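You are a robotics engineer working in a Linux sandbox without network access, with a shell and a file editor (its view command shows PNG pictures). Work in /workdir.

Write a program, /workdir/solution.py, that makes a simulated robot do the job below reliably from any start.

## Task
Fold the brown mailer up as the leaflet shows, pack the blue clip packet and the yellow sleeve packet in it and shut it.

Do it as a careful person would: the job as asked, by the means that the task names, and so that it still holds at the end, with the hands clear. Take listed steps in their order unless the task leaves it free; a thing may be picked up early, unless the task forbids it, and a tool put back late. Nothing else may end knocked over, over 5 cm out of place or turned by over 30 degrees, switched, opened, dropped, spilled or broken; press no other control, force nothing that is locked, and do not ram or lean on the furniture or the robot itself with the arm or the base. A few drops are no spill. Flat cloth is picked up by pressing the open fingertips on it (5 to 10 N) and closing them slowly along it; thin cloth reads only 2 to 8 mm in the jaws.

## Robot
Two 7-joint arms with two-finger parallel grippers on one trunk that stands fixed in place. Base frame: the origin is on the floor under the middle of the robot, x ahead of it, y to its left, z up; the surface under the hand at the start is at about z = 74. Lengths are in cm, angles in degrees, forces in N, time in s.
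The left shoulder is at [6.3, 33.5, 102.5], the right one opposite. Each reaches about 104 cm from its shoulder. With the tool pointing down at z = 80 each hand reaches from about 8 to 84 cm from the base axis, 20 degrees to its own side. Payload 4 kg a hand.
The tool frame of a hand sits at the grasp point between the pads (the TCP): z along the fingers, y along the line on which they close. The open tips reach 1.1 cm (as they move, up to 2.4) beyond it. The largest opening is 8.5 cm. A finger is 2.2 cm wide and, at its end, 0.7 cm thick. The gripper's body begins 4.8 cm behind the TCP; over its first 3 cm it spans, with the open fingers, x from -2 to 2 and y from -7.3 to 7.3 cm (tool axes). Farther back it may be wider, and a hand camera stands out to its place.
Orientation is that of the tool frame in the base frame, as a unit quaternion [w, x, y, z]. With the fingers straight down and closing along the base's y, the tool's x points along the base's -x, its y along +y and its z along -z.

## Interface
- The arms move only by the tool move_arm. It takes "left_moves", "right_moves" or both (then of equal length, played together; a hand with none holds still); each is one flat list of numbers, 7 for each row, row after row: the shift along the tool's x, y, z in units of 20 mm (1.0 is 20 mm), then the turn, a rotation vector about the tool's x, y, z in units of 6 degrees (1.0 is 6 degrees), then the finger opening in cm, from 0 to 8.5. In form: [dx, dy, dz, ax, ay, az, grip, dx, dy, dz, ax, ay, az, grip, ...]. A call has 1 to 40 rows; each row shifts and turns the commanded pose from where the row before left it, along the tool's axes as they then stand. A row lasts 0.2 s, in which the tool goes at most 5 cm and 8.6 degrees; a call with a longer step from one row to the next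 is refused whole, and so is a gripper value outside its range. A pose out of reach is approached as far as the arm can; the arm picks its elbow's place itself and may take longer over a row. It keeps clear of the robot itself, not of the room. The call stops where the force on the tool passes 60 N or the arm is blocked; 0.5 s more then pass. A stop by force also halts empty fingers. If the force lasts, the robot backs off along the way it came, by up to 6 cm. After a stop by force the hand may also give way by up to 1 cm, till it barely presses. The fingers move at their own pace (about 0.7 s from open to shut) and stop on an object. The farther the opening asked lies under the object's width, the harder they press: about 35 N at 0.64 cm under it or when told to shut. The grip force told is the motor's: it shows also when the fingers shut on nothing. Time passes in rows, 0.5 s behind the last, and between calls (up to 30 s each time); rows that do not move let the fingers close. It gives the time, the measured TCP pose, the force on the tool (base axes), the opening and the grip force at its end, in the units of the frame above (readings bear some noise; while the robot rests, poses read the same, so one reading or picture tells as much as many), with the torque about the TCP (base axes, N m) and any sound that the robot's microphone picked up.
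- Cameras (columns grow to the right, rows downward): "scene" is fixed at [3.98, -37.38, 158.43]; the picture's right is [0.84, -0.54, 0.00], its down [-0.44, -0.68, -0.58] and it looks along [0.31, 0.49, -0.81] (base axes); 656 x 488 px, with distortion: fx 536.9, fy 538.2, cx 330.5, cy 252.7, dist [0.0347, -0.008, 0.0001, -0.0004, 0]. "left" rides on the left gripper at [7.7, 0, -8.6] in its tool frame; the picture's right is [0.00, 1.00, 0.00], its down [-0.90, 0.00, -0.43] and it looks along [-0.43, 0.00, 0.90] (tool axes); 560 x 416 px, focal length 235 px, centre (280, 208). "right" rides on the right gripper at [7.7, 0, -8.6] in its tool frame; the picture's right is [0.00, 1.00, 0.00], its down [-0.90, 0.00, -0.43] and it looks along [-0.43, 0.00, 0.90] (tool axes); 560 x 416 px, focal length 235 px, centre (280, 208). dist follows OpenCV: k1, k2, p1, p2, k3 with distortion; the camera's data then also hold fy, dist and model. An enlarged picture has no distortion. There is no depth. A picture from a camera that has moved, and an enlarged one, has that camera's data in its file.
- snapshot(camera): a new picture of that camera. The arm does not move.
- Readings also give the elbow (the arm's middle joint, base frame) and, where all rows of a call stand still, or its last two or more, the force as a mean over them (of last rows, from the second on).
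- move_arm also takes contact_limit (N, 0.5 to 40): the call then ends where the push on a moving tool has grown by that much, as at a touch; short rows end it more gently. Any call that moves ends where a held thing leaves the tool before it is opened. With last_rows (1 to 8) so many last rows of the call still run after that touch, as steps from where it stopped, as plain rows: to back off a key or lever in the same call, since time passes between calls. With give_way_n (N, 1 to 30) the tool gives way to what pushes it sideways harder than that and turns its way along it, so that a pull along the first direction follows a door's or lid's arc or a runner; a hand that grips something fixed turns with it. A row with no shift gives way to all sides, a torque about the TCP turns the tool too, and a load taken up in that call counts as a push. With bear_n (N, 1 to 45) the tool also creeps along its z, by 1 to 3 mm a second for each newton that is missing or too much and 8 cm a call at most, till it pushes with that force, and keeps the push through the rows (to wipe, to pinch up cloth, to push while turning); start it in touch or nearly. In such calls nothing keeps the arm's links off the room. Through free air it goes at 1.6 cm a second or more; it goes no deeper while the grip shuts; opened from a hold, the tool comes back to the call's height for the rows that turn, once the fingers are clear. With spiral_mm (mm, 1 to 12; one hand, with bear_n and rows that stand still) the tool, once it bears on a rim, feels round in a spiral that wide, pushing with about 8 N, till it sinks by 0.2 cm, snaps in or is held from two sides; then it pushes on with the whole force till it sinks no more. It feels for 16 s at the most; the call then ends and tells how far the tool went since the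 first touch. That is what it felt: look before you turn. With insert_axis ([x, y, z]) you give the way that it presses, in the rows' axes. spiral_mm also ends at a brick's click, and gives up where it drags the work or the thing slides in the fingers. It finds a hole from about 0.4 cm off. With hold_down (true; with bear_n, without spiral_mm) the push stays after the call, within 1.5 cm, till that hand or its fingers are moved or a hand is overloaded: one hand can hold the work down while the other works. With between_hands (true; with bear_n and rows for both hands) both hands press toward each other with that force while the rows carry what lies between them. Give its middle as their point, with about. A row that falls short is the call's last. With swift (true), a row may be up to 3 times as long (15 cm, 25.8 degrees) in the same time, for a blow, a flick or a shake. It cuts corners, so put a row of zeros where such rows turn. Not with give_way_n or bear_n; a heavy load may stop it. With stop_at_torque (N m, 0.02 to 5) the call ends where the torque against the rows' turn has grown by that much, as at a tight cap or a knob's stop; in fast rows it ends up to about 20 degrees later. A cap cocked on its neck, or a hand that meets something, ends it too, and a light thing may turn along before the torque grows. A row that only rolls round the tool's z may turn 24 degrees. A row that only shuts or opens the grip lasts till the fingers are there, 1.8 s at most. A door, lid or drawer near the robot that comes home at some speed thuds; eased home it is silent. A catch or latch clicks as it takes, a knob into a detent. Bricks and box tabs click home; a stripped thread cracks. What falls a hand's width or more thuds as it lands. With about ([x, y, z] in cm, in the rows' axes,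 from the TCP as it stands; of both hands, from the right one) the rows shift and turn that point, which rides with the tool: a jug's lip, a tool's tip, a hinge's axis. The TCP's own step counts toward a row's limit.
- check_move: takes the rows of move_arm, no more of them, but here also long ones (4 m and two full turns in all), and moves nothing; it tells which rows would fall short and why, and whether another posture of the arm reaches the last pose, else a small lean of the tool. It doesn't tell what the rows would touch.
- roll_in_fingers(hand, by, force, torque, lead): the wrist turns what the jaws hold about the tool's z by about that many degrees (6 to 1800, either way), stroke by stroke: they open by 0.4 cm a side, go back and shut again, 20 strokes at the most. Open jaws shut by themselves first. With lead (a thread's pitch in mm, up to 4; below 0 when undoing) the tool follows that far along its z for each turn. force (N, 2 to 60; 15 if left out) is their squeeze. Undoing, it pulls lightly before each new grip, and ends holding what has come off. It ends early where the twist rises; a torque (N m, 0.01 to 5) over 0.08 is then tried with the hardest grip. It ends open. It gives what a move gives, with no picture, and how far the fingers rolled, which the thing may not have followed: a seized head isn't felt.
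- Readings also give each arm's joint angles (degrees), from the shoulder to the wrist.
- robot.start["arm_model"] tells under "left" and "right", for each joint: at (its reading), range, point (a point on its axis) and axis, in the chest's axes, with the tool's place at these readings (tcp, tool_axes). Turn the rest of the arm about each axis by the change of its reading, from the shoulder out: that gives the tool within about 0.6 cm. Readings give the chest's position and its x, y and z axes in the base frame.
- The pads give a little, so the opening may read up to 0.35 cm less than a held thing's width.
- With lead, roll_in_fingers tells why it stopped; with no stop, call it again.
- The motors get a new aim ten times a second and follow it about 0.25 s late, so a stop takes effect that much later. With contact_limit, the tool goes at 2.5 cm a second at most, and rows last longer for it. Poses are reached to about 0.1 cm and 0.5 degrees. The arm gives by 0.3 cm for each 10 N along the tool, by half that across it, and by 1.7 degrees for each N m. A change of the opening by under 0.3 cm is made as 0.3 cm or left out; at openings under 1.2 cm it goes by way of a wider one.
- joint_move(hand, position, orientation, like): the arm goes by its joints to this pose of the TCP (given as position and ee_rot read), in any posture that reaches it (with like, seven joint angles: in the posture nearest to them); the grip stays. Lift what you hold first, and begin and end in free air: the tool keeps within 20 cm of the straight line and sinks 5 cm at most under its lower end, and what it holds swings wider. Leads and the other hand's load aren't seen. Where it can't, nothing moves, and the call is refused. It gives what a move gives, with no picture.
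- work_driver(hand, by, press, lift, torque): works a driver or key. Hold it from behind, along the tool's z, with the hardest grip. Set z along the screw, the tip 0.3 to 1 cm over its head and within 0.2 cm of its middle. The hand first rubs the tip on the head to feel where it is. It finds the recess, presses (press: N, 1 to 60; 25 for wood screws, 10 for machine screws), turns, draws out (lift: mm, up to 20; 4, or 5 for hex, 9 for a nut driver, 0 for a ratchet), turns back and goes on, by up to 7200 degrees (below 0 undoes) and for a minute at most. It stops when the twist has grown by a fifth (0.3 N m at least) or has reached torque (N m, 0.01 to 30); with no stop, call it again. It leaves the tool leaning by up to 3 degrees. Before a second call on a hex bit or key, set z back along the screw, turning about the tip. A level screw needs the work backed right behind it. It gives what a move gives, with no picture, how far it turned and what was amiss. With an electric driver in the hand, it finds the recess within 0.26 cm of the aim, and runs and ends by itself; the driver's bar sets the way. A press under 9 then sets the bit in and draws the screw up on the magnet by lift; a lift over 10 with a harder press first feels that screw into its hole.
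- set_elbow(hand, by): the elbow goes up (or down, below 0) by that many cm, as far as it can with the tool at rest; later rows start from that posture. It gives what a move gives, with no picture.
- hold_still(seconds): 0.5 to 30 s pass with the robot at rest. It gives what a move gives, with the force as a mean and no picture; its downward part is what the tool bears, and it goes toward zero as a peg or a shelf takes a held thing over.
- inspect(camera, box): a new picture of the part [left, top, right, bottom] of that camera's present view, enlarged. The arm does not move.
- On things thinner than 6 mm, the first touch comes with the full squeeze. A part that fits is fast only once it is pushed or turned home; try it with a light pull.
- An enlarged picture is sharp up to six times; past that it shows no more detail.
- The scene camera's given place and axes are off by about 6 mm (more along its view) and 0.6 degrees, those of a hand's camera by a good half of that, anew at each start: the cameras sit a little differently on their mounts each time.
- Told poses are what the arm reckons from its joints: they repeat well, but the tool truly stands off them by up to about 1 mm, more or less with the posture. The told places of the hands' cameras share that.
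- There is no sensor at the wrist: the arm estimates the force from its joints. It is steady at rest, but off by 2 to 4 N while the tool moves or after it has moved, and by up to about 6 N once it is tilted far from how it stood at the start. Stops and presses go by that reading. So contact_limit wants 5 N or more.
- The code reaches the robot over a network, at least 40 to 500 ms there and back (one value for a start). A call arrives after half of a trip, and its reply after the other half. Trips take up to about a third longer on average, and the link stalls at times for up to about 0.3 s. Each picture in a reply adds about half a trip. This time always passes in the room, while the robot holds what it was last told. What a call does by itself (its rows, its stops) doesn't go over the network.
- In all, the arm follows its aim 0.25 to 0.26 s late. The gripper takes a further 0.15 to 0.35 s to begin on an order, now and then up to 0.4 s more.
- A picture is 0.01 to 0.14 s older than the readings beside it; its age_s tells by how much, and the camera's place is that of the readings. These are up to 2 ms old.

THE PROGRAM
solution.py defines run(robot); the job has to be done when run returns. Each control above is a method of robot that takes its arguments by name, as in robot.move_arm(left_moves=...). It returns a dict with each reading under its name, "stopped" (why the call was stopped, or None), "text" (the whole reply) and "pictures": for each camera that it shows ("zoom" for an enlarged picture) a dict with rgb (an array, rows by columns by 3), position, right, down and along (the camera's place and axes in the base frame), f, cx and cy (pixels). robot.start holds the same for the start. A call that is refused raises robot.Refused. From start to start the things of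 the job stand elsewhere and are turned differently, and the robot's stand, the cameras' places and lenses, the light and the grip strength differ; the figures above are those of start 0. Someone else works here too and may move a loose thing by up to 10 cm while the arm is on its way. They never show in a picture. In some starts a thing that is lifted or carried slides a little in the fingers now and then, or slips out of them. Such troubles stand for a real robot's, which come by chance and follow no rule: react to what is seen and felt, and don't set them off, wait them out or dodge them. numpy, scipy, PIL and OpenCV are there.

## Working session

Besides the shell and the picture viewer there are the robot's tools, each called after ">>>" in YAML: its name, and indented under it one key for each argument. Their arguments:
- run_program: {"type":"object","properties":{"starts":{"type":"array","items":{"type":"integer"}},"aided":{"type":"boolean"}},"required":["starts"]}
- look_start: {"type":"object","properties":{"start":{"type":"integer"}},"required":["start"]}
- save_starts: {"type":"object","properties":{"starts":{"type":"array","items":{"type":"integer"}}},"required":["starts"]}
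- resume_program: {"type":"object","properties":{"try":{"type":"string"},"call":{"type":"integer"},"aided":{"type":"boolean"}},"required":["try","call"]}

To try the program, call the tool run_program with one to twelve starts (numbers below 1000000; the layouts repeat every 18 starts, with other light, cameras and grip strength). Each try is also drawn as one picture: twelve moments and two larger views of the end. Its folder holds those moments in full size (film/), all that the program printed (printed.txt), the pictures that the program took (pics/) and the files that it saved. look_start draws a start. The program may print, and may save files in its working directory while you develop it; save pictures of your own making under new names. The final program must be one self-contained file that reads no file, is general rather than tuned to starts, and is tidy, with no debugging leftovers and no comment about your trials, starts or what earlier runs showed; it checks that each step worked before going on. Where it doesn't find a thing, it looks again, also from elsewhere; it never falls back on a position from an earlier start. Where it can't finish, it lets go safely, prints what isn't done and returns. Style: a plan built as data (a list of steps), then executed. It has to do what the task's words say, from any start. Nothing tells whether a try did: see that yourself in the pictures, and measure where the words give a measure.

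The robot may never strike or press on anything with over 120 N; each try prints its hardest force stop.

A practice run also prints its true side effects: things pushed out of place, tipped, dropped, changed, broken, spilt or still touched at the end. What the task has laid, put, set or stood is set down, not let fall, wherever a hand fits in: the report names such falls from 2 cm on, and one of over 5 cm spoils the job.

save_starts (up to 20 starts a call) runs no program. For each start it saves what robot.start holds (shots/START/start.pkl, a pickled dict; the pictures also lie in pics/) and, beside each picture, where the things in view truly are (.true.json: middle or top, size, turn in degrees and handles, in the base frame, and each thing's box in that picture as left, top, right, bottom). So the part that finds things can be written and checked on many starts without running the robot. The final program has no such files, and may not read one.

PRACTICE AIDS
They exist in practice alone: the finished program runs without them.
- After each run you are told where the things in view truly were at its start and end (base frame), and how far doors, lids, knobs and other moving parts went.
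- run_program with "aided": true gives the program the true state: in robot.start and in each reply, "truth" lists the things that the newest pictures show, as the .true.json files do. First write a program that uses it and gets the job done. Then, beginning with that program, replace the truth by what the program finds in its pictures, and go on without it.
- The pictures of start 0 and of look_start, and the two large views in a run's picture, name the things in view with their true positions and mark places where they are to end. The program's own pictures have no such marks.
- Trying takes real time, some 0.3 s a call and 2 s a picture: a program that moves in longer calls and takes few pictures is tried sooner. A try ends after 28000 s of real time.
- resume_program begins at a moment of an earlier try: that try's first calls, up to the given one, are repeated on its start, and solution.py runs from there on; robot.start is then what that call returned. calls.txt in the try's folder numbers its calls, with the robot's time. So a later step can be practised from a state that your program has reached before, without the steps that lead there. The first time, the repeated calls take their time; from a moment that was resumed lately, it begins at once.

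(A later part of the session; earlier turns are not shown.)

>>> run_program:
  starts: [8]
  aided: true

```text
start 8: the program crashed; ended at 0 s after 1 calls; force stops 0; side effects: none; picture: runs/002_start8/film.png
truly, at the start (base frame, cm): brown mailer middle [41.0, 20.7, 74.1], turned -60.0 degrees; blue clip packet middle [51.3, -23.7, 76.2], turned -131.0 degrees; brown mailer inside top [41.3, 20.9, 74.3], turned -60.0 degrees; yellow sleeve packet middle [44.5, -17.8, 76.2], turned -131.0 degrees; spares work board middle [47.1, -20.1, 74.7], turned -131.0 degrees; brown mailer lid middle [54.9, 28.8, 74.1], turned to -0.0 degrees (shut 90.0, open 0.0); brown mailer tuck flap middle [61.4, 32.6, 74.1], turned to -0.0 degrees (shut 90.0, open 0.0); brown mailer left lid wing middle [49.9, 37.3, 74.1], turned to 0.0 degrees (shut 90.0, open 0.0); brown mailer back wall middle [48.0, 24.8, 74.1], turned to -0.0 degrees (shut 90.0, open 0.0); brown mailer right lid wing middle [59.8, 20.3, 74.1], turned to 0.0 degrees (shut 90.0, open 0.0); brown mailer left back ear middle [42.5, 34.0, 74.1], turned to 0.0 degrees (shut 90.0, open 0.0); brown mailer right back ear middle [53.3, 15.4, 74.1], turned to 0.0 degrees (shut 90.0, open 0.0); brown mailer left outer wall middle [35.1, 30.9, 74.1], turned to -0.0 degrees (shut 90.0, open 0.0); brown mailer right inner wall middle [50.2, 4.9, 74.1], turned to -0.0 degrees (shut 90.0, open 0.0); brown mailer left wall top middle [33.4, 33.7, 74.1], turned to -0.0 degrees (shut 90.0, open 0.0); brown mailer right outer wall middle [46.9, 10.5, 74.1], turned to -0.0 degrees (shut 90.0, open 0.0)
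truly, at the end (base frame, cm): brown mailer middle [41.0, 20.7, 74.1], turned -60.0 degrees; blue clip packet middle [51.3, -23.7, 76.2], turned -131.0 degrees; brown mailer inside top [41.3, 20.9, 74.3], turned -60.0 degrees; yellow sleeve packet middle [44.5, -17.8, 76.2], turned -131.0 degrees; spares work board middle [47.1, -20.1, 74.7], turned -131.0 degrees; brown mailer lid middle [54.9, 28.8, 74.1], turned to -0.0 degrees (shut 90.0, open 0.0); brown mailer tuck flap middle [61.4, 32.6, 74.1], turned to -0.0 degrees (shut 90.0, open 0.0); brown mailer left lid wing middle [49.9, 37.3, 74.1], turned to 0.0 degrees (shut 90.0, open 0.0); brown mailer back wall middle [48.0, 24.8, 74.1], turned to -0.0 degrees (shut 90.0, open 0.0); brown mailer right lid wing middle [59.8, 20.3, 74.1], turned to 0.0 degrees (shut 90.0, open 0.0); brown mailer left back ear middle [42.5, 34.0, 74.1], turned to 0.0 degrees (shut 90.0, open 0.0); brown mailer right back ear middle [53.3, 15.4, 74.1], turned to 0.0 degrees (shut 90.0, open 0.0); brown mailer left outer wall middle [35.1, 30.9, 74.1], turned to -0.0 degrees (shut 90.0, open 0.0); brown mailer right inner wall middle [50.2, 4.9, 74.1], turned to -0.0 degrees (shut 90.0, open 0.0); brown mailer left wall top middle [33.4, 33.7, 74.1], turned to -0.0 degrees (shut 90.0, open 0.0); brown mailer right outer wall middle [46.9, 10.5, 74.1], turned to -0.0 degrees (shut 90.0, open 0.0)
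truly, parts that move: brown mailer lid turns from 90 (shut) to 0 (open) degrees: -0 at the start, -0 to -0 on the way, -0 at the end; brown mailer tuck flap turns from 90 (shut) to 0 (open) degrees: -0 at the start, -0 to -0 on the way, -0 at the end; brown mailer left lid wing turns from 90 (shut) to 0 (open) degrees: 0 at the start, 0 to 0 on the way, 0 at the end; brown mailer back wall turns from 90 (shut) to 0 (open) degrees: -0 at the start, -0 to -0 on the way, -0 at the end; brown mailer right lid wing turns from 90 (shut) to 0 (open) degrees: 0 at the start, 0 to 0 on the way, 0 at the end; brown mailer left back ear turns from 90 (shut) to 0 (open) degrees: 0 at the start, 0 to 0 on the way, 0 at the end; brown mailer right back ear turns from 90 (shut) to 0 (open) degrees: 0 at the start, 0 to 0 on the way, 0 at the end; brown mailer left outer wall turns from 90 (shut) to 0 (open) degrees: -0 at the start, -0 to -0 on the way, -0 at the end
hut_open': [90.0, 0.0]}
{'name': 'brown mailer tuck flap', 'centre': [61.4, 32.6, 74.1], 'handles': [[63.0, 33.5, 74.1]], 'moves': 'turns', 'axis': [0.5, -0.86, 0.0], 'pivot': [59.1, 31.3, 74.1], 'now': -0.0, 'shut_open': [90.0, 0.0]}
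{'name': 'brown mailer left lid wing', 'centre': [49.9, 37.3, 74.1], 'handles': [[49.8, 39.6, 74.1]], 'moves': 'turns', 'axis': [0.86, 0.5, 0.0], 'pivot': [50.8, 35.3, 74.1], 'now': 0.0, 'shut_open': [90.0, 0.0]}
{'name': 'brown mailer back wall', 'centre': [48.0, 24.8, 74.1], 'moves': 'turns', 'axis': [0.5, -0.86, 0.0], 'pivot': [45.4, 23.3, 74.1], 'now': -0.0, 'shut_open': [90.0, 0.0]}
{'name': 'brown mailer right lid wing', 'centre': [59.8, 20.3, 74.1], 'handles': [[61.7, 19.0, 74.1]], 'moves': 'turns', 'axis': [-0.86, -0.5, 0.0], 'pivot': [58.6, 22.0, 74.1], 'now': 0.0, 'shut_open': [90.0, 0.0]}
{'name': 'brown mailer left back ear', 'centre': [42.5, 34.0, 74.1], 'handles': [[41.3, 35.3, 74.1]], 'moves': 'turns', 'axis': [0.86, 0.5, 0.0], 'pivot': [43.8, 32.1, 74.1], 'now': 0.0, 'shut_open': [90.0, 0.0]}
{'name': 'brown mailer right back ear', 'centre': [53.3, 15.4, 74.1], 'handles': [[53.8, 13.8, 74.1]], 'moves': 'turns', 'axis': [-0.86, -0.5, 0.0], 'pivot': [52.3, 17.5, 74.1], 'now': 0.0, 'shut_open': [90.0, 0.0]}
{'name': 'brown mailer left outer wall', 'centre': [35.1, 30.9, 74.1], 'moves': 'turns', 'axis': [0.86, 0.5, 0.0], 'pivot': [36.5, 28.3, 74.1], 'now': -0.0, 'shut_open': [90.0, 0.0]}
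{'name': 'brown mailer right inner wall', 'centre': [50.2, 4.9, 74.1], 'handles': [[51.3, 3.1, 74.1]], 'moves': 'turns', 'axis': [-0.86, -0.5, 0.0], 'pivot': [48.7, 7.4, 74.1], 'now': -0.0, 'shut_open': [90.0, 0.0]}
{'name': 'brown mailer left wall top', 'centre': [33.4, 33.7, 74.1], 'moves': 'turns', 'axis': [0.86, 0.5, 0.0], 'pivot': [33.6, 33.4, 74.1], 'now': -0.0, 'shut_open': [90.0, 0.0]}
{'name': 'brown mailer right outer wall', 'centre': [46.9, 10.5, 74.1], 'moves': 'turns', 'axis': [-0.86, -0.5, 0.0], 'pivot': [45.4, 13.1, 74.1], 'now': -0.0, 'shut_open': [90.0, 0.0]}
Traceback (most recent call last):
  File "solution.py", line 8, in run
    print(r['pictures'].keys(), r['pictures']['zoom']['rgb'].shape, r['time'])
                                                                    ~^^^^^^^^
KeyError: 'time'
```

```bash
cd /workdir; cat > solution.py <<'E'
import numpy as np, cv2, json
def run(robot):
    for i,b in enumerate([[170,25,400,180],[175,50,255,100],[245,45,325,95],[315,40,395,90],[175,88,255,138],[245,85,325,135],[315,80,395,130],[180,130,260,180],[250,125,330,175],[320,120,400,170],[150,185,360,385]]):
        r=robot.inspect(camera='scene',box=b)
    print(r['text'], r.keys())
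E
```

```text
(no output)
```

>>> run_program:
  starts: [8]

```text
start 8: the program ran to its end; ended at 4 s after 11 calls; force stops 0; side effects: none; picture: runs/003_start8/film.png
truly, at the start (base frame, cm): brown mailer middle [41.0, 20.7, 74.1], turned -60.0 degrees; blue clip packet middle [51.3, -23.7, 76.2], turned -131.0 degrees; brown mailer inside top [41.3, 20.9, 74.3], turned -60.0 degrees; yellow sleeve packet middle [44.5, -17.8, 76.2], turned -131.0 degrees; spares work board middle [47.1, -20.1, 74.7], turned -131.0 degrees; brown mailer lid middle [54.9, 28.8, 74.1], turned to -0.0 degrees (shut 90.0, open 0.0); brown mailer tuck flap middle [61.4, 32.6, 74.1], turned to -0.0 degrees (shut 90.0, open 0.0); brown mailer left lid wing middle [49.9, 37.3, 74.1], turned to 0.0 degrees (shut 90.0, open 0.0); brown mailer back wall middle [48.0, 24.8, 74.1], turned to -0.0 degrees (shut 90.0, open 0.0); brown mailer right lid wing middle [59.8, 20.3, 74.1], turned to 0.0 degrees (shut 90.0, open 0.0); brown mailer left back ear middle [42.5, 34.0, 74.1], turned to 0.0 degrees (shut 90.0, open 0.0); brown mailer right back ear middle [53.3, 15.4, 74.1], turned to 0.0 degrees (shut 90.0, open 0.0); brown mailer left outer wall middle [35.1, 30.9, 74.1], turned to -0.0 degrees (shut 90.0, open 0.0); brown mailer right inner wall middle [50.2, 4.9, 74.1], turned to -0.0 degrees (shut 90.0, open 0.0); brown mailer left wall top middle [33.4, 33.7, 74.1], turned to -0.0 degrees (shut 90.0, open 0.0); brown mailer right outer wall middle [46.9, 10.5, 74.1], turned to -0.0 degrees (shut 90.0, open 0.0)
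truly, at the end (base frame, cm): brown mailer middle [41.0, 20.7, 74.1], turned -60.0 degrees; blue clip packet middle [51.3, -23.7, 76.2], turned -131.0 degrees; brown mailer inside top [41.3, 20.9, 74.3], turned -60.0 degrees; yellow sleeve packet middle [44.5, -17.8, 76.2], turned -131.0 degrees; spares work board middle [47.1, -20.1, 74.7], turned -131.0 degrees; brown mailer lid middle [54.9, 28.8, 74.1], turned to -0.0 degrees (shut 90.0, open 0.0); brown mailer tuck flap middle [61.4, 32.6, 74.1], turned to -0.0 degrees (shut 90.0, open 0.0); brown mailer left lid wing middle [49.9, 37.3, 74.1], turned to 0.0 degrees (shut 90.0, open 0.0); brown mailer back wall middle [48.0, 24.8, 74.1], turned to -0.0 degrees (shut 90.0, open 0.0); brown mailer right lid wing middle [59.8, 20.3, 74.1], turned to 0.0 degrees (shut 90.0, open 0.0); brown mailer left back ear middle [42.5, 34.0, 74.1], turned to 0.0 degrees (shut 90.0, open 0.0); brown mailer right back ear middle [53.3, 15.4, 74.1], turned to 0.0 degrees (shut 90.0, open 0.0); brown mailer left outer wall middle [35.1, 30.9, 74.1], turned to -0.0 degrees (shut 90.0, open 0.0); brown mailer right inner wall middle [50.2, 4.9, 74.1], turned to -0.0 degrees (shut 90.0, open 0.0); brown mailer left wall top middle [33.4, 33.7, 74.1], turned to -0.0 degrees (shut 90.0, open 0.0); brown mailer right outer wall middle [46.9, 10.5, 74.1], turned to -0.0 degrees (shut 90.0, open 0.0)
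truly, parts that move: brown mailer lid turns from 90 (shut) to 0 (open) degrees: -0 at the start, -0 to -0 on the way, -0 at the end; brown mailer tuck flap turns from 90 (shut) to 0 (open) degrees: -0 at the start, -0 to -0 on the way, -0 at the end; brown mailer left lid wing turns from 90 (shut) to 0 (open) degrees: 0 at the start, 0 to 0 on the way, 0 at the end; brown mailer back wall turns from 90 (shut) to 0 (open) degrees: -0 at the start, -0 to -0 on the way, -0 at the end; brown mailer right lid wing turns from 90 (shut) to 0 (open) degrees: 0 at the start, 0 to 0 on the way, 0 at the end; brown mailer left back ear turns from 90 (shut) to 0 (open) degrees: 0 at the start, 0 to 0 on the way, 0 at the end; brown mailer right back ear turns from 90 (shut) to 0 (open) degrees: 0 at the start, 0 to 0 on the way, 0 at the end; brown mailer left outer wall turns from 90 (shut) to 0 (open) degrees: -0 at the start, -0 to -0 on the way, -0 at the end
2.45 times; it has an f, cx and cy of its own dict_keys(['stopped', 'text', '2.45 times; it has an f, cx and cy of its own', 'pictures'])
```

```bash
cd /workdir; ls -R runs/003_start8; cat runs/003_start8/calls.txt; python3 -c "
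import cv2,glob,numpy as np
fs=sorted(glob.glob('runs/003_start8/pics/*zoom*.png'))
ims=[cv2.imread(f) for f in fs]
print([i.shape for i in ims])
h=min(i.shape[0] for i in ims[1:10]);w=min(i.shape[1] for i in ims[1:10])
g=[i[:h,:w] for i in ims[1:10]]
cv2.imwrite('tmp/leaf.png',np.vstack([np.hstack(g[k:k+3]) for k in (0,3,6)]))
"
```

```text
runs/003_start8:
calls.txt
film
film.png
pics
printed.txt
solution.py

runs/003_start8/film:
00_0s.png
01_0s.png
02_0s.png
03_0s.png
04_0s.png
05_0s.png
06_4s.png
07_4s.png
08_4s.png
09_4s.png
10_4s.png
11_4s.png

runs/003_start8/pics:
000_left.json
000_left.png
000_right.json
000_right.png
000_scene.json
000_scene.png
001_zoom.json
001_zoom.png
002_zoom.json
002_zoom.png
003_zoom.json
003_zoom.png
004_zoom.json
004_zoom.png
005_zoom.json
005_zoom.png
006_zoom.json
006_zoom.png
007_zoom.json
007_zoom.png
008_zoom.json
008_zoom.png
009_zoom.json
009_zoom.png
010_zoom.json
010_zoom.png
011_zoom.json
011_zoom.png
1 0.2 s inspect
2 0.5 s inspect
3 0.8 s inspect
4 1.1 s inspect
5 1.5 s inspect
6 1.9 s inspect
7 2.2 s inspect
8 2.5 s inspect
9 2.8 s inspect
10 3.1 s inspect
11 3.5 s inspect
[(489, 656, 3), (489, 656, 3), (489, 656, 3), (489, 656, 3), (489, 656, 3), (489, 656, 3), (489, 656, 3), (489, 656, 3), (489, 656, 3), (489, 656, 3), (489, 656, 3)]
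```

View /workdir/tmp/leaf.png

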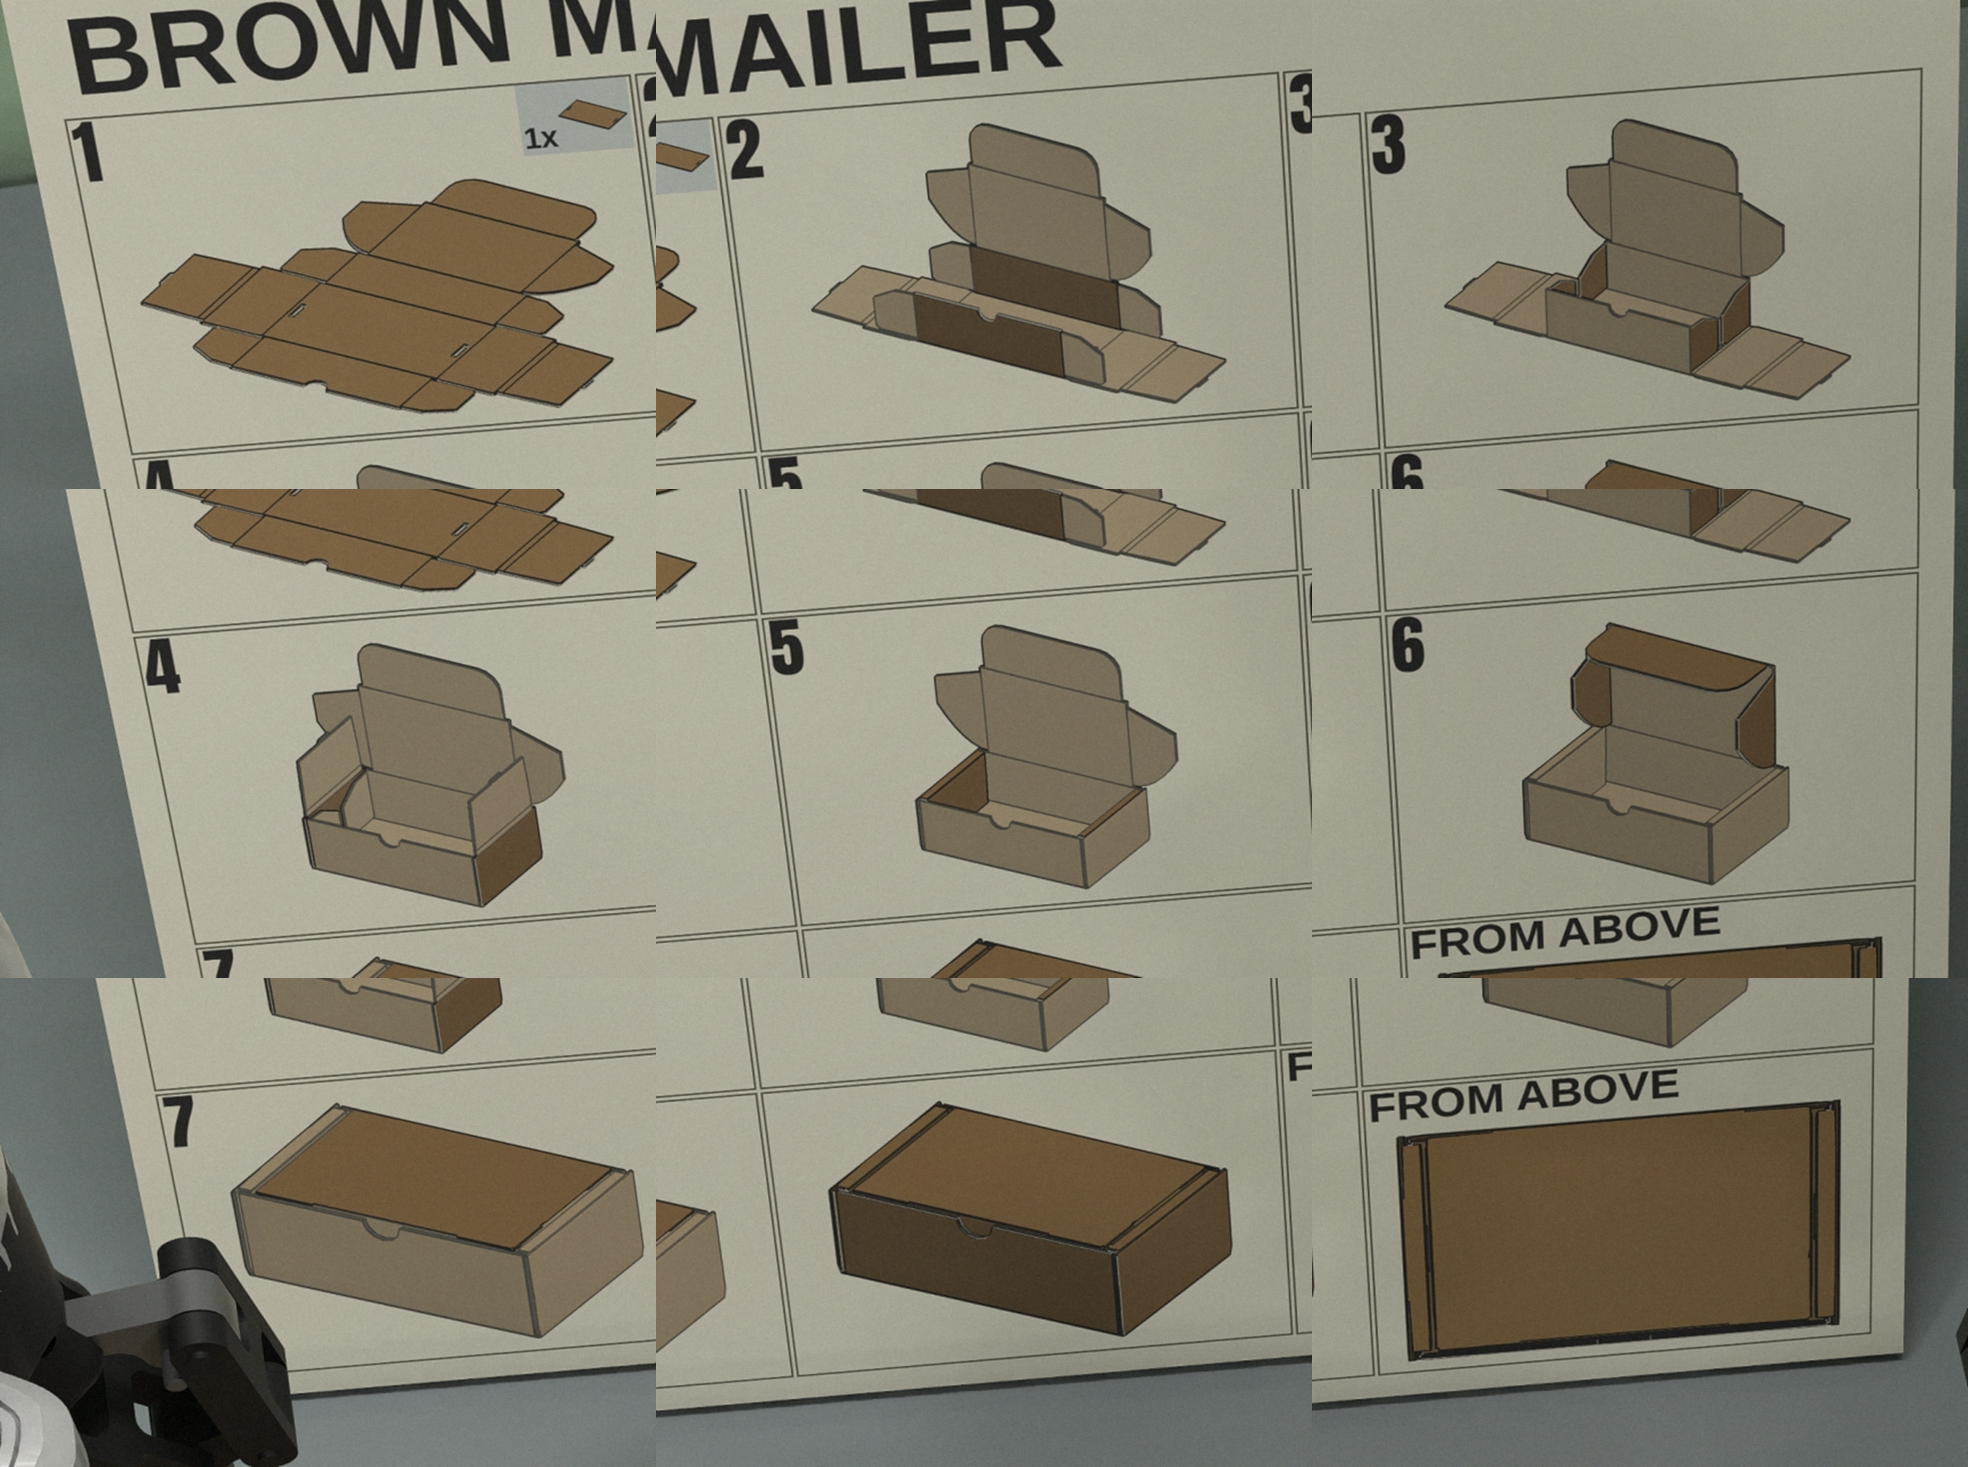

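```bash
cd /workdir; cat > tmp/geo.py <<'E'
import json,glob,pickle,numpy as np,collections
A=collections.defaultdict(list)
for s in range(18):
    T={}
    for c in ('scene','left','right'):
        for t in json.load(open(f'shots/{s}/pics/000_{c}.true.json'))['things']: T[t['name']]=t
    m=T['brown mailer']; c=np.array(m['centre'][:2])
    d=np.array(T['brown mailer lid']['centre'][:2])-c
    a=np.arctan2(d[1],d[0])
    R=np.array([[np.cos(a),np.sin(a)],[-np.sin(a),np.cos(a)]])
    for n,t in T.items():
        if n.startswith('brown mailer '):
            for k in ('centre','pivot','top'):
                if k in t: A[n[13:],k].append(R@(np.array(t[k][:2])-c))
            if 'handles' in t: A[n[13:],'handle'].append(R@(np.array(t['handles'][0][:2])-c))
            if 'shut_open' in t: A[n[13:],'so'].append(np.array(t['shut_open']))
for k in sorted(A): print(k,np.round(np.mean(A[k],0),2),len(A[k]))
E
python3 tmp/geo.py
```

```text
Traceback (most recent call last):
  File "/workdir/tmp/geo.py", line 8, in <module>
    d=np.array(T['brown mailer lid']['centre'][:2])-c
               ~^^^^^^^^^^^^^^^^^^^^
KeyError: 'brown mailer lid'
```

View /workdir/runs/003_start8/pics/011_zoom.png

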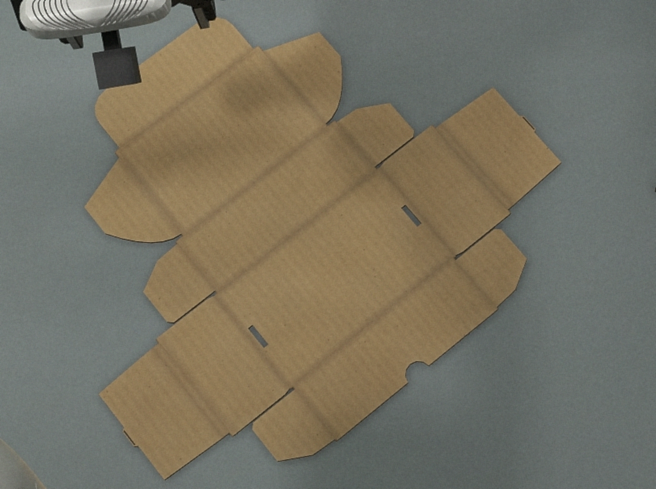

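View /workdir/runs/003_start8/film.png

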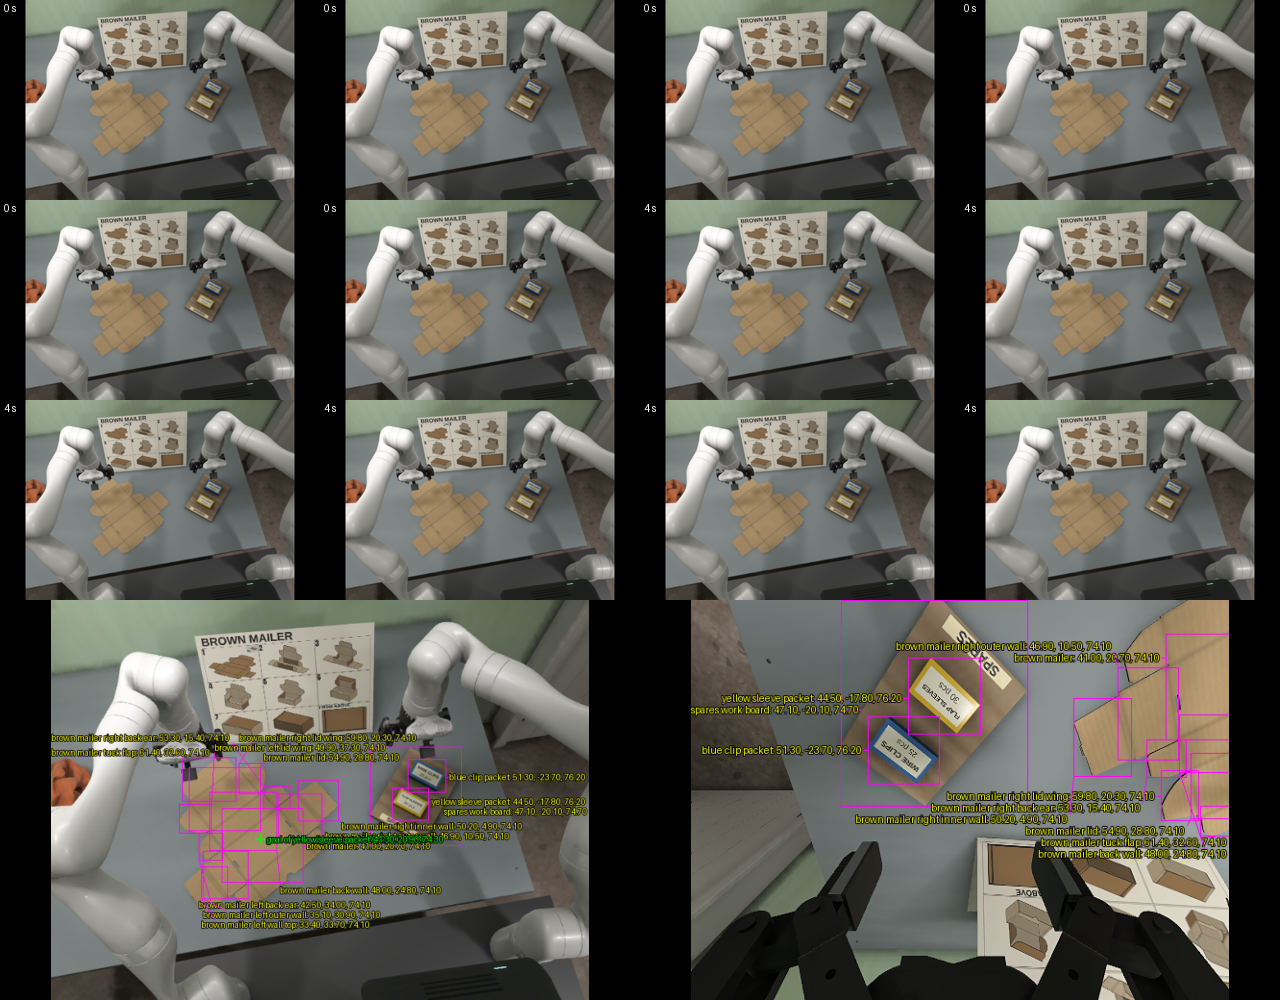

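```bash
cd /workdir; cat > tmp/geo.py <<'E'
import json,glob,pickle,numpy as np,collections
A=collections.defaultdict(list)
for s in range(18):
    T={}
    for c in ('scene','left','right'):
        for t in json.load(open(f'shots/{s}/pics/000_{c}.true.json'))['things']: T[t['name']]=t
    m=T['brown mailer']; c=np.array(m['centre'][:2])
    a=np.radians(m['yaw']+90)
    if 'brown mailer lid' in T:
        d=np.array(T['brown mailer lid']['centre'][:2])-c
        a=np.arctan2(d[1],d[0])
    R=np.array([[np.cos(a),np.sin(a)],[-np.sin(a),np.cos(a)]])
    for n,t in T.items():
        if n.startswith('brown mailer '):
            for k in ('centre','pivot','top'):
                if k in t: A[n[13:],k].append(R@(np.array(t[k][:2])-c))
            if 'handles' in t: A[n[13:],'handle'].append(R@(np.array(t['handles'][0][:2])-c))
            if 'shut_open' in t: A[n[13:],'so'].append(np.array(t['shut_open']))
for k in sorted(A): print(k,np.round(np.mean(A[k],0),2),len(A[k]))
E
python3 tmp/geo.py
```

```text
('back wall', 'centre') [ 8.12 -0.01] 18
('back wall', 'pivot') [ 5.17 -0.  ] 18
('back wall', 'so') [90.  0.] 18
('front wall', 'centre') [-8.07 -0.01] 6
('front wall', 'pivot') [-5.15 -0.  ] 6
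('front wall', 'so') [90.  0.] 6
('inside', 'top') [ 0.41 -0.  ] 18
('left back ear', 'centre') [ 7.98 10.74] 18
('left back ear', 'handle') [ 7.58 12.42] 18
('left back ear', 'pivot') [8.18 8.48] 18
('left back ear', 'so') [90.  0.] 18
('left front ear', 'centre') [-7.94 10.74] 8
('left front ear', 'handle') [-7.54 12.44] 8
('left front ear', 'pivot') [-8.17  8.48] 8
('left front ear', 'so') [90.  0.] 8
('left inner wall', 'centre') [ 0.03 18.27] 13
('left inner wall', 'handle') [ 0.03 20.41] 13
('left inner wall', 'pivot') [ 0.03 15.41] 13
('left inner wall', 'so') [90.  0.] 13
('left lid wing', 'centre') [16.07  9.84] 17
('left lid wing', 'handle') [17.09 11.89] 17
('left lid wing', 'pivot') [15.9   7.69] 17
('left lid wing', 'so') [90.  0.] 17
('left outer wall', 'centre') [ 0.02 11.8 ] 17
('left outer wall', 'pivot') [0.   8.84] 17
('left outer wall', 'so') [90.  0.] 17
('left wall top', 'centre') [1.000e-02 1.507e+01] 15
('left wall top', 'pivot') [ 0.02 14.73] 15
('left wall top', 'so') [90.  0.] 15
('lid', 'centre') [16.06 -0.  ] 16
('lid', 'pivot') [1.106e+01 1.000e-02] 16
('lid', 'so') [90.  0.] 16
('right back ear', 'centre') [  7.96 -10.75] 13
('right back ear', 'handle') [  7.58 -12.43] 13
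('right back ear', 'pivot') [ 8.18 -8.5 ] 13
('right back ear', 'so') [90.  0.] 13
('right front ear', 'centre') [ -8.02 -10.7 ] 2
('right front ear', 'handle') [ -7.64 -12.4 ] 2
('right front ear', 'pivot') [-8.25 -8.45] 2
('right front ear', 'so') [90.  0.] 2
('right inner wall', 'centre') [ 1.00e-02 -1.83e+01] 10
('right inner wall', 'handle') [  0.04 -20.43] 10
('right inner wall', 'pivot') [  0.03 -15.42] 10
('right inner wall', 'so') [90.  0.] 10
('right lid wing', 'centre') [16.09 -9.86] 12
('right lid wing', 'handle') [ 17.09 -11.92] 12
('right lid wing', 'pivot') [15.9  -7.71] 12
('right lid wing', 'so') [90.  0.] 12
('right outer wall', 'centre') [  0.   -11.82] 8
('right outer wall', 'pivot') [ 0.01 -8.83] 8
('right outer wall', 'so') [90.  0.] 8
('right wall top', 'centre') [  0.02 -15.08] 6
('right wall top', 'pivot') [  0.02 -14.76] 6
('right wall top', 'so') [90.  0.] 6
('tuck flap', 'centre') [2.364e+01 1.000e-02] 14
('tuck flap', 'handle') [2.545e+01 1.000e-02] 14
('tuck flap', 'pivot') [2.102e+01 1.000e-02] 14
('tuck flap', 'so') [90.  0.] 14
```

```bash
cd /workdir; mkdir -p dev; cat > dev/base.py <<'E'
import numpy as np, cv2, json, pickle
from scipy.spatial.transform import Rotation as Rot, Slerp
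np.set_printoptions(precision=2, suppress=True, linewidth=160)
HANDS=('left','right')
def unit(v):
    v=np.asarray(v,float); return v/np.linalg.norm(v)
def rot(axis,deg):
    return Rot.from_rotvec(unit(axis)*np.radians(deg)).as_matrix()
X,Y,Z=np.eye(3)
DOWN=np.diag([-1.,1,-1])
def reach(w):
    "how far the tips stand beyond the TCP at opening w"
    return np.sqrt(5.75**2-(w/2-0.57)**2)-3.32
def qmat(q): return Rot.from_quat([q[1],q[2],q[3],q[0]]).as_matrix()
def matq(R):
    q=Rot.from_matrix(R).as_quat(); return [q[3],q[0],q[1],q[2]]
class P:
    def __init__(s,p,R,g): s.p=np.array(p,float); s.R=np.array(R,float); s.g=float(g)
    def tip(s): return s.p+s.R[:,2]*reach(s.g)
    def moved(s,d): return P(s.p+np.asarray(d,float),s.R,s.g)
    def __repr__(s): return f'P(tip={s.tip()},z={s.R[:,2]},x={s.R[:,0]},g={s.g:.2f})'
def tipat(t,R,g): return P(np.asarray(t,float)-np.asarray(R)[:,2]*reach(g),R,g)
def between(a,b,t):
    w=Rot.from_matrix(a.R.T@b.R).as_rotvec()
    R=a.R@Rot.from_rotvec(w*t).as_matrix(); g=a.g+(b.g-a.g)*t
    return tipat(a.tip()+(b.tip()-a.tip())*t,R,g)
def nrows(a,b,step,turn):
    ang=np.degrees(Rot.from_matrix(a.R.T@b.R).magnitude())
    return max(1,int(np.ceil(max(np.linalg.norm(b.p-a.p)/step,np.linalg.norm(b.tip()-a.tip())/step,ang/turn,abs(a.g-b.g)/2.2)-1e-6)))
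def encode(a,seq):
    out=[]
    for b in seq:
        out+=list(a.R.T@(b.p-a.p)/2)+list(np.degrees(Rot.from_matrix(a.R.T@b.R).as_rotvec())/6)+[min(8.5,max(0,b.g))]
        a=b
    return [float(x) for x in out]
class Bot:
    def __init__(s,robot):
        s.r=robot; s.last=dict(robot.start); s.n=0; s.T={}; s.cmd={}; s.pics={}
        s.note(robot.start)
        for h in HANDS: s.cmd[h]=s.meas(h)
    def meas(s,h):
        return P(s.last[h+'_position'],qmat(s.last[h+'_ee_rot']),min(8.5,max(0,s.last[h+'_grip_width'])))
    def sync(s,h):
        g=s.cmd[h].g; s.cmd[h]=s.meas(h); s.cmd[h].g=g
    def note(s,r):
        s.last.update(r); s.pics.update(r.get('pictures') or {})
        t=r.get('truth')
        s.seen=[]
        if t:
            for x in (t['things'] if isinstance(t,dict) else t): s.T[x['name']]=x; s.seen.append(x['name'])
        return r
    def call(s,name,**k):
        s.n+=1
        return s.note(getattr(s.r,name)(**k))
    def go(s,left=None,right=None,step=3.5,turn=7.5,wait=0,**k):
        W={h:(w if isinstance(w,list) else [w]) for h,w in (('left',left),('right',right)) if w is not None}
        m=max(len(w) for w in W.values())
        for h in W: W[h]=W[h]+[W[h][-1]]*(m-len(W[h]))
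        seq={h:[] for h in W}; cur={h:s.cmd[h] for h in W}
        for i in range(m):
            n=max(nrows(cur[h],W[h][i],step,turn) for h in W)
            for h in W:
                seq[h]+=[between(cur[h],W[h][i],(j+1)/n) for j in range(n)]; cur[h]=W[h][i]
        for h in W: seq[h]+=[cur[h]]*wait
        N=len(seq[h])
        for i in range(0,N,40):
            r=s.call('move_arm',**{h+'_moves':encode(s.cmd[h],seq[h][i:i+40]) for h in W},**k)
            for h in W: s.cmd[h]=seq[h][i:i+40][-1]
            if r['stopped'] or 'bear_n' in k:
                if r['stopped']: print('  STOP',s.n,r['stopped'])
                for h in W: s.sync(h)
                if r['stopped']: break
        return r
    def angles(s):
        ab=lambda n:''.join(w[0] for w in n.split()[2:]).upper() if len(n.split())>3 else n.split()[2]
        return ' '.join(f"{ab(n)}={s.T[n]['now']:.0f}" for n in sorted(s.seen) if 'now' in s.T[n])
    def show(s,tag='',hands=HANDS):
        o=f"[{s.n}] {tag} t={s.last['time']:.0f}"
        for h in hands:
            m=s.meas(h); o+=f" | {h[0]} tip{s.loc(m.tip())} err{s.M.T@(m.p-s.cmd[h].p)} F{s.M.T@np.array(s.last[h+'_force'])} w{s.last[h+'_grip_width']:.2f}"
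        print(o)
        if s.seen:
            m=s.T.get('brown mailer') if 'brown mailer' in s.seen else None
            print('     ',(f"M{s.loc(m['centre'])} yaw{m['yaw']} tilt{m['tilt']}" if m else ''),s.angles())
    O=np.array([0,0,74.]); M=np.eye(3)
    def frame(s,c,yaw): s.O=np.array([c[0],c[1],74.]); s.M=rot(Z,yaw)
    def true_frame(s):
        m=s.T['brown mailer']; s.frame(m['centre'],m['yaw']+90)
    def loc(s,p): return s.M.T@(np.asarray(p,float)-s.O)
    def at(s,t,R=DOWN,g=0): return tipat(s.O+s.M@np.asarray(t,float),s.M@R,g)
    def zoom(s,p,size,cam='scene'):
        "enlarged picture around a point of the mailer's frame"
        c=s.pics[cam]; d=s.O+s.M@np.asarray(p,float)-c['position']; z=d@c['along']
        x=c['cx']+c['f']*(d@c['right'])/z; y=c['cy']+c['f']*(d@c['down'])/z; h=c['f']*size/z/2
        H,Wd=c['rgb'].shape[:2]
        return s.call('inspect',camera=cam,box=[int(max(0,x-h)),int(max(0,y-h*.75)),int(min(Wd,x+h)),int(min(H,y+h*.75))])
E
cat > dev/e1.py <<'E'
def run(robot):
    b=Bot(robot); b.true_frame()
    import os,time; print(os.getcwd(), os.path.exists('/workdir/dev/base.py'))
    R=rot(Y,25.45)@DOWN
    def cam(p): return P(b.O+b.M@(np.array(p,float)-R@[7.7,0,-8.6]),b.M@R,0)
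    t=time.time()
    r=b.go(left=cam([8,0,30])); print(r['text'],r['pictures'].keys(),time.time()-t); b.show()
    b.call('snapshot',camera='left')
    for box in ([90,60,290,210],[270,60,470,210],[90,190,290,340],[270,190,470,340]): b.call('inspect',camera='left',box=box)
    # view of the right gripper
    b.go(left=P([40,22,100],rot(Z,-90)@rot(Y,-35)@DOWN,8.5),right=P([40,-3,100],rot(Z,90)@DOWN,0))
    b.call('snapshot',camera='left'); b.show()
    b.go(right=P([40,-3,100],rot(Z,90)@DOWN,8.5)); b.call('snapshot',camera='left'); b.show()
    b.go(right=P([40,-3,100],DOWN,0)); b.call('snapshot',camera='left'); b.show()
E
cat > mk.sh <<'E'
#!/bin/bash
cd /workdir; cat dev/base.py "$@" > solution.py; python3 -m py_compile solution.py
E
chmod +x mk.sh; ./mk.sh dev/e1.py
```

```text
(no output)
```

>>> run_program:
  starts: [10]
  aided: true

```text
start 10: the program ran to its end; ended at 14 s after 12 calls; force stops 0; side effects: none; picture: runs/004_start10/film.png
truly, at the start (base frame, cm): brown mailer middle [39.0, 18.6, 74.1], turned -91.0 degrees; blue clip packet middle [45.9, -17.6, 76.2], turned -109.0 degrees; brown mailer inside top [39.4, 18.6, 74.3], turned -91.0 degrees; yellow sleeve packet middle [37.4, -14.7, 76.2], turned -109.0 degrees; brown mailer left lid wing middle [55.2, 28.3, 74.1], turned to 0.0 degrees (shut 90.0, open 0.0); brown mailer left back ear middle [47.1, 29.3, 74.1], turned to 0.0 degrees (shut 90.0, open 0.0); spares work board middle [40.7, -15.8, 74.7], turned -109.0 degrees; brown mailer left wall top middle [39.2, 33.7, 74.1], turned to -0.0 degrees (shut 90.0, open 0.0); brown mailer left inner wall middle [39.3, 36.9, 74.1], turned to -0.0 degrees (shut 90.0, open 0.0); brown mailer left outer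 wall middle [39.2, 30.4, 74.1], turned to -0.0 degrees (shut 90.0, open 0.0); brown mailer lid middle [55.1, 18.4, 74.1], turned to -0.0 degrees (shut 90.0, open 0.0); brown mailer back wall middle [47.2, 18.5, 74.1], turned to -0.0 degrees (shut 90.0, open 0.0); brown mailer tuck flap middle [62.7, 18.3, 74.1], turned to -0.0 degrees (shut 90.0, open 0.0); brown mailer left front ear middle [31.2, 29.5, 74.1], turned to -0.0 degrees (shut 90.0, open 0.0); brown mailer right inner wall middle [38.8, 0.4, 74.1], turned to -0.0 degrees (shut 90.0, open 0.0); brown mailer right wall top middle [38.8, 3.6, 74.1], turned to -0.0 degrees (shut 90.0, open 0.0)
truly, at the end (base frame, cm): brown mailer middle [39.0, 18.6, 74.1], turned -91.0 degrees; blue clip packet middle [45.9, -17.6, 76.2], turned -109.0 degrees; brown mailer inside top [39.4, 18.6, 74.3], turned -91.0 degrees; yellow sleeve packet middle [37.4, -14.7, 76.2], turned -109.0 degrees; brown mailer right inner wall middle [38.8, 0.4, 74.1], turned to -0.0 degrees (shut 90.0, open 0.0); brown mailer right wall top middle [38.8, 3.6, 74.1], turned to -0.0 degrees (shut 90.0, open 0.0); brown mailer back wall middle [47.2, 18.5, 74.1], turned to -0.0 degrees (shut 90.0, open 0.0); brown mailer left outer wall middle [39.2, 30.4, 74.1], turned to -0.0 degrees (shut 90.0, open 0.0); brown mailer front wall middle [31.0, 18.7, 74.1], turned to 0.0 degrees (shut 90.0, open 0.0); brown mailer right outer wall middle [38.9, 6.8, 74.1], turned to -0.0 degrees (shut 90.0, open 0.0); brown mailer left back ear middle [47.1, 29.3, 74.1], turned to 0.0 degrees (shut 90.0, open 0.0); spares work board middle [40.7, -15.8, 74.7], turned -109.0 degrees; brown mailer left front ear middle [31.2, 29.5, 74.1], turned to -0.0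 degrees (shut 90.0, open 0.0); brown mailer left wall top middle [39.2, 33.7, 74.1], turned to -0.0 degrees (shut 90.0, open 0.0); brown mailer right back ear middle [46.8, 7.8, 74.1], turned to 0.0 degrees (shut 90.0, open 0.0); brown mailer right front ear middle [30.9, 8.0, 74.1], turned to -0.0 degrees (shut 90.0, open 0.0)
truly, parts that move: brown mailer left lid wing turns from 90 (shut) to 0 (open) degrees: 0 at the start, 0 to 0 on the way, 0 at the end; brown mailer left back ear turns from 90 (shut) to 0 (open) degrees: 0 at the start, 0 to 0 on the way, 0 at the end; brown mailer left wall top turns from 90 (shut) to 0 (open) degrees: -0 at the start, -0 to -0 on the way, -0 at the end; brown mailer left inner wall turns from 90 (shut) to 0 (open) degrees: -0 at the start, -0 to -0 on the way, -0 at the end; brown mailer left outer wall turns from 90 (shut) to 0 (open) degrees: -0 at the start, -0 to -0 on the way, -0 at the end; brown mailer lid turns from 90 (shut) to 0 (open) degrees: -0 at the start, -0 to -0 on the way, -0 at the end; brown mailer back wall turns from 90 (shut) to 0 (open) degrees: -0 at the start, -0 to -0 on the way, -0 at the end; brown mailer tuck flap turns from 90 (shut) to 0 (open) degrees: -0 at the start, -0 to -0 on the way, -0 at the end
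/workdir/runs/004_start10 True
time: 1.9
left_position: [50.25, 18.37, 92.91]
left_ee_rot: [-0.221, 0.008, 0.975, 0.002]
left_force: [1.0, -1.6, -0.7]
left_moment: [0.26, 0.31, -0.18]
left_grip_width: 0.0
left_grip_force: 30.1
left_joint angles: [-11.2, 62.6, -70.2, 63.6, 38.4, 104.0, 132.9]
left_elbow: [42.19, 41.2, 122.4]
right_position: [51.06, -18.63, 99.24]
right_ee_rot: [0.001, 0.0, 1.0, 0.0]
right_force: [0.1, -0.4, -0.3]
right_moment: [-0.06, 0.08, -0.02]
right_grip_width: 8.51
right_grip_force: 0.0
right_joint angles: [-11.3, 32.6, -48.1, 83.5, 24.6, 74.8, 141.3]
right_elbow: [27.69, -38.1, 138.2]
left joints allow a turn about the tool's z of: [50.0, -360.0]
chest position: [0.0, -0.01, 102.48]
chest axes: [[1.0, -0.0001, 0.0], [0.0001, 1.0, 0.0], [0.0, 0.0, 1.0]] dict_keys([]) 3.3105478286743164
[1]  t=2 | l tip[10.22 -0.03 16.74] err[-0.   -0.03 -0.02] F[ 1.03 -1.58 -0.7 ] w0.00 | r tip[ 12.71 -37.01  24.14] err[-0.01 -0.01  0.  ] F[ 0.11 -0.4  -0.3 ] w8.51
      M[0.  0.  0.1] yaw-91.0 tilt0 BW=-0 LBE=0 LLW=0 LOW=-0 LWT=-0 lid=-0 RBE=0 RLW=0 ROW=-0 RWT=-0 TF=-0
[8]  t=7 | l tip[ 0.85  2.76 25.11] err[-0.11 -0.02  0.01] F[ 1.96 -3.47  1.4 ] w8.51 | r tip[  1.42 -21.6   23.6 ] err[ 0.03 -0.02  0.  ] F[0.3  0.21 0.1 ] w0.00
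      M[0.  0.  0.1] yaw-91.0 tilt0 BW=-0 FW=0 LBE=0 LFE=-0 LOW=-0 LWT=-0 RBE=0 RFE=-0 RIW=-0 ROW=-0 RWT=-0
[10]  t=10 | l tip[ 0.81  2.73 25.11] err[-0.14 -0.06  0.01] F[ 1.95 -3.07  2.  ] w8.51 | r tip[  1.38 -21.61  24.89] err[ 0.   -0.03 -0.01] F[-0.11  0.4   0.9 ] w8.51
      M[0.  0.  0.1] yaw-91.0 tilt0 BW=-0 FW=0 LBE=0 LFE=-0 LOW=-0 LWT=-0 RBE=0 RFE=-0 RIW=-0 ROW=-0 RWT=-0
[12]  t=13 | l tip[ 0.82  2.73 25.1 ] err[-0.13 -0.06  0.  ] F[ 1.95 -2.67  1.9 ] w8.51 | r tip[  1.36 -21.6   23.58] err[-0.02 -0.01 -0.02] F[-0.01  0.5   1.  ] w0.00
      M[0.  0.  0.1] yaw-91.0 tilt0 BW=-0 FW=0 LBE=0 LFE=-0 LOW=-0 LWT=-0 RBE=0 RFE=-0 RIW=-0 ROW=-0 RWT=-0
```

```bash
cd /workdir; ls runs/004_start10/pics | grep png | tr '\n' ' '; cat > dev/mont.py <<'E'
#!/usr/bin/env python3
# mont.py run [pattern] [cols] [width] -> tmp/m.png
import sys,glob,cv2,numpy as np,os
run=sys.argv[1]
if run=='last': run=sorted(glob.glob('/workdir/runs/*'),key=os.path.getmtime)[-1]
elif not os.path.isdir(run): run=glob.glob(f'/workdir/runs/{int(run):03d}_*')[0]
pat=sys.argv[2] if len(sys.argv)>2 else '*'
cols=int(sys.argv[3]) if len(sys.argv)>3 else 3
W=int(sys.argv[4]) if len(sys.argv)>4 else 500
fs=[]
for p in pat.split(','):
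    fs+=[f for f in sorted(glob.glob(f'{run}/{p}.png' if '/' in p else f'{run}/pics/{p}.png')) if not os.path.basename(f).startswith('000') or p.startswith('000')]
H=int(W*0.745); ims=[]
for f in fs:
    im=cv2.imread(f); im=cv2.resize(im,(W,H),interpolation=cv2.INTER_AREA)
    g=im.mean()
    if g<95: im=np.clip(im*(95/g),0,255).astype(np.uint8)
    cv2.putText(im,os.path.basename(f)[:-4],(4,16),0,0.55,(0,255,255),1,cv2.LINE_AA); ims.append(im)
cols=min(cols,len(ims))
while len(ims)%cols: ims.append(np.zeros_like(ims[0]))
cv2.imwrite('/workdir/tmp/m.png',np.vstack([np.hstack(ims[i:i+cols]) for i in range(0,len(ims),cols)]))
print(run,len(fs))
E
chmod +x dev/mont.py; dev/mont.py last '*left' 2 700
```

```text
000_left.png 000_right.png 000_scene.png 002_left.png 003_zoom.png 004_zoom.png 005_zoom.png 006_zoom.png 009_left.png 011_left.png 014_left.png /workdir/runs/004_start10 4
```

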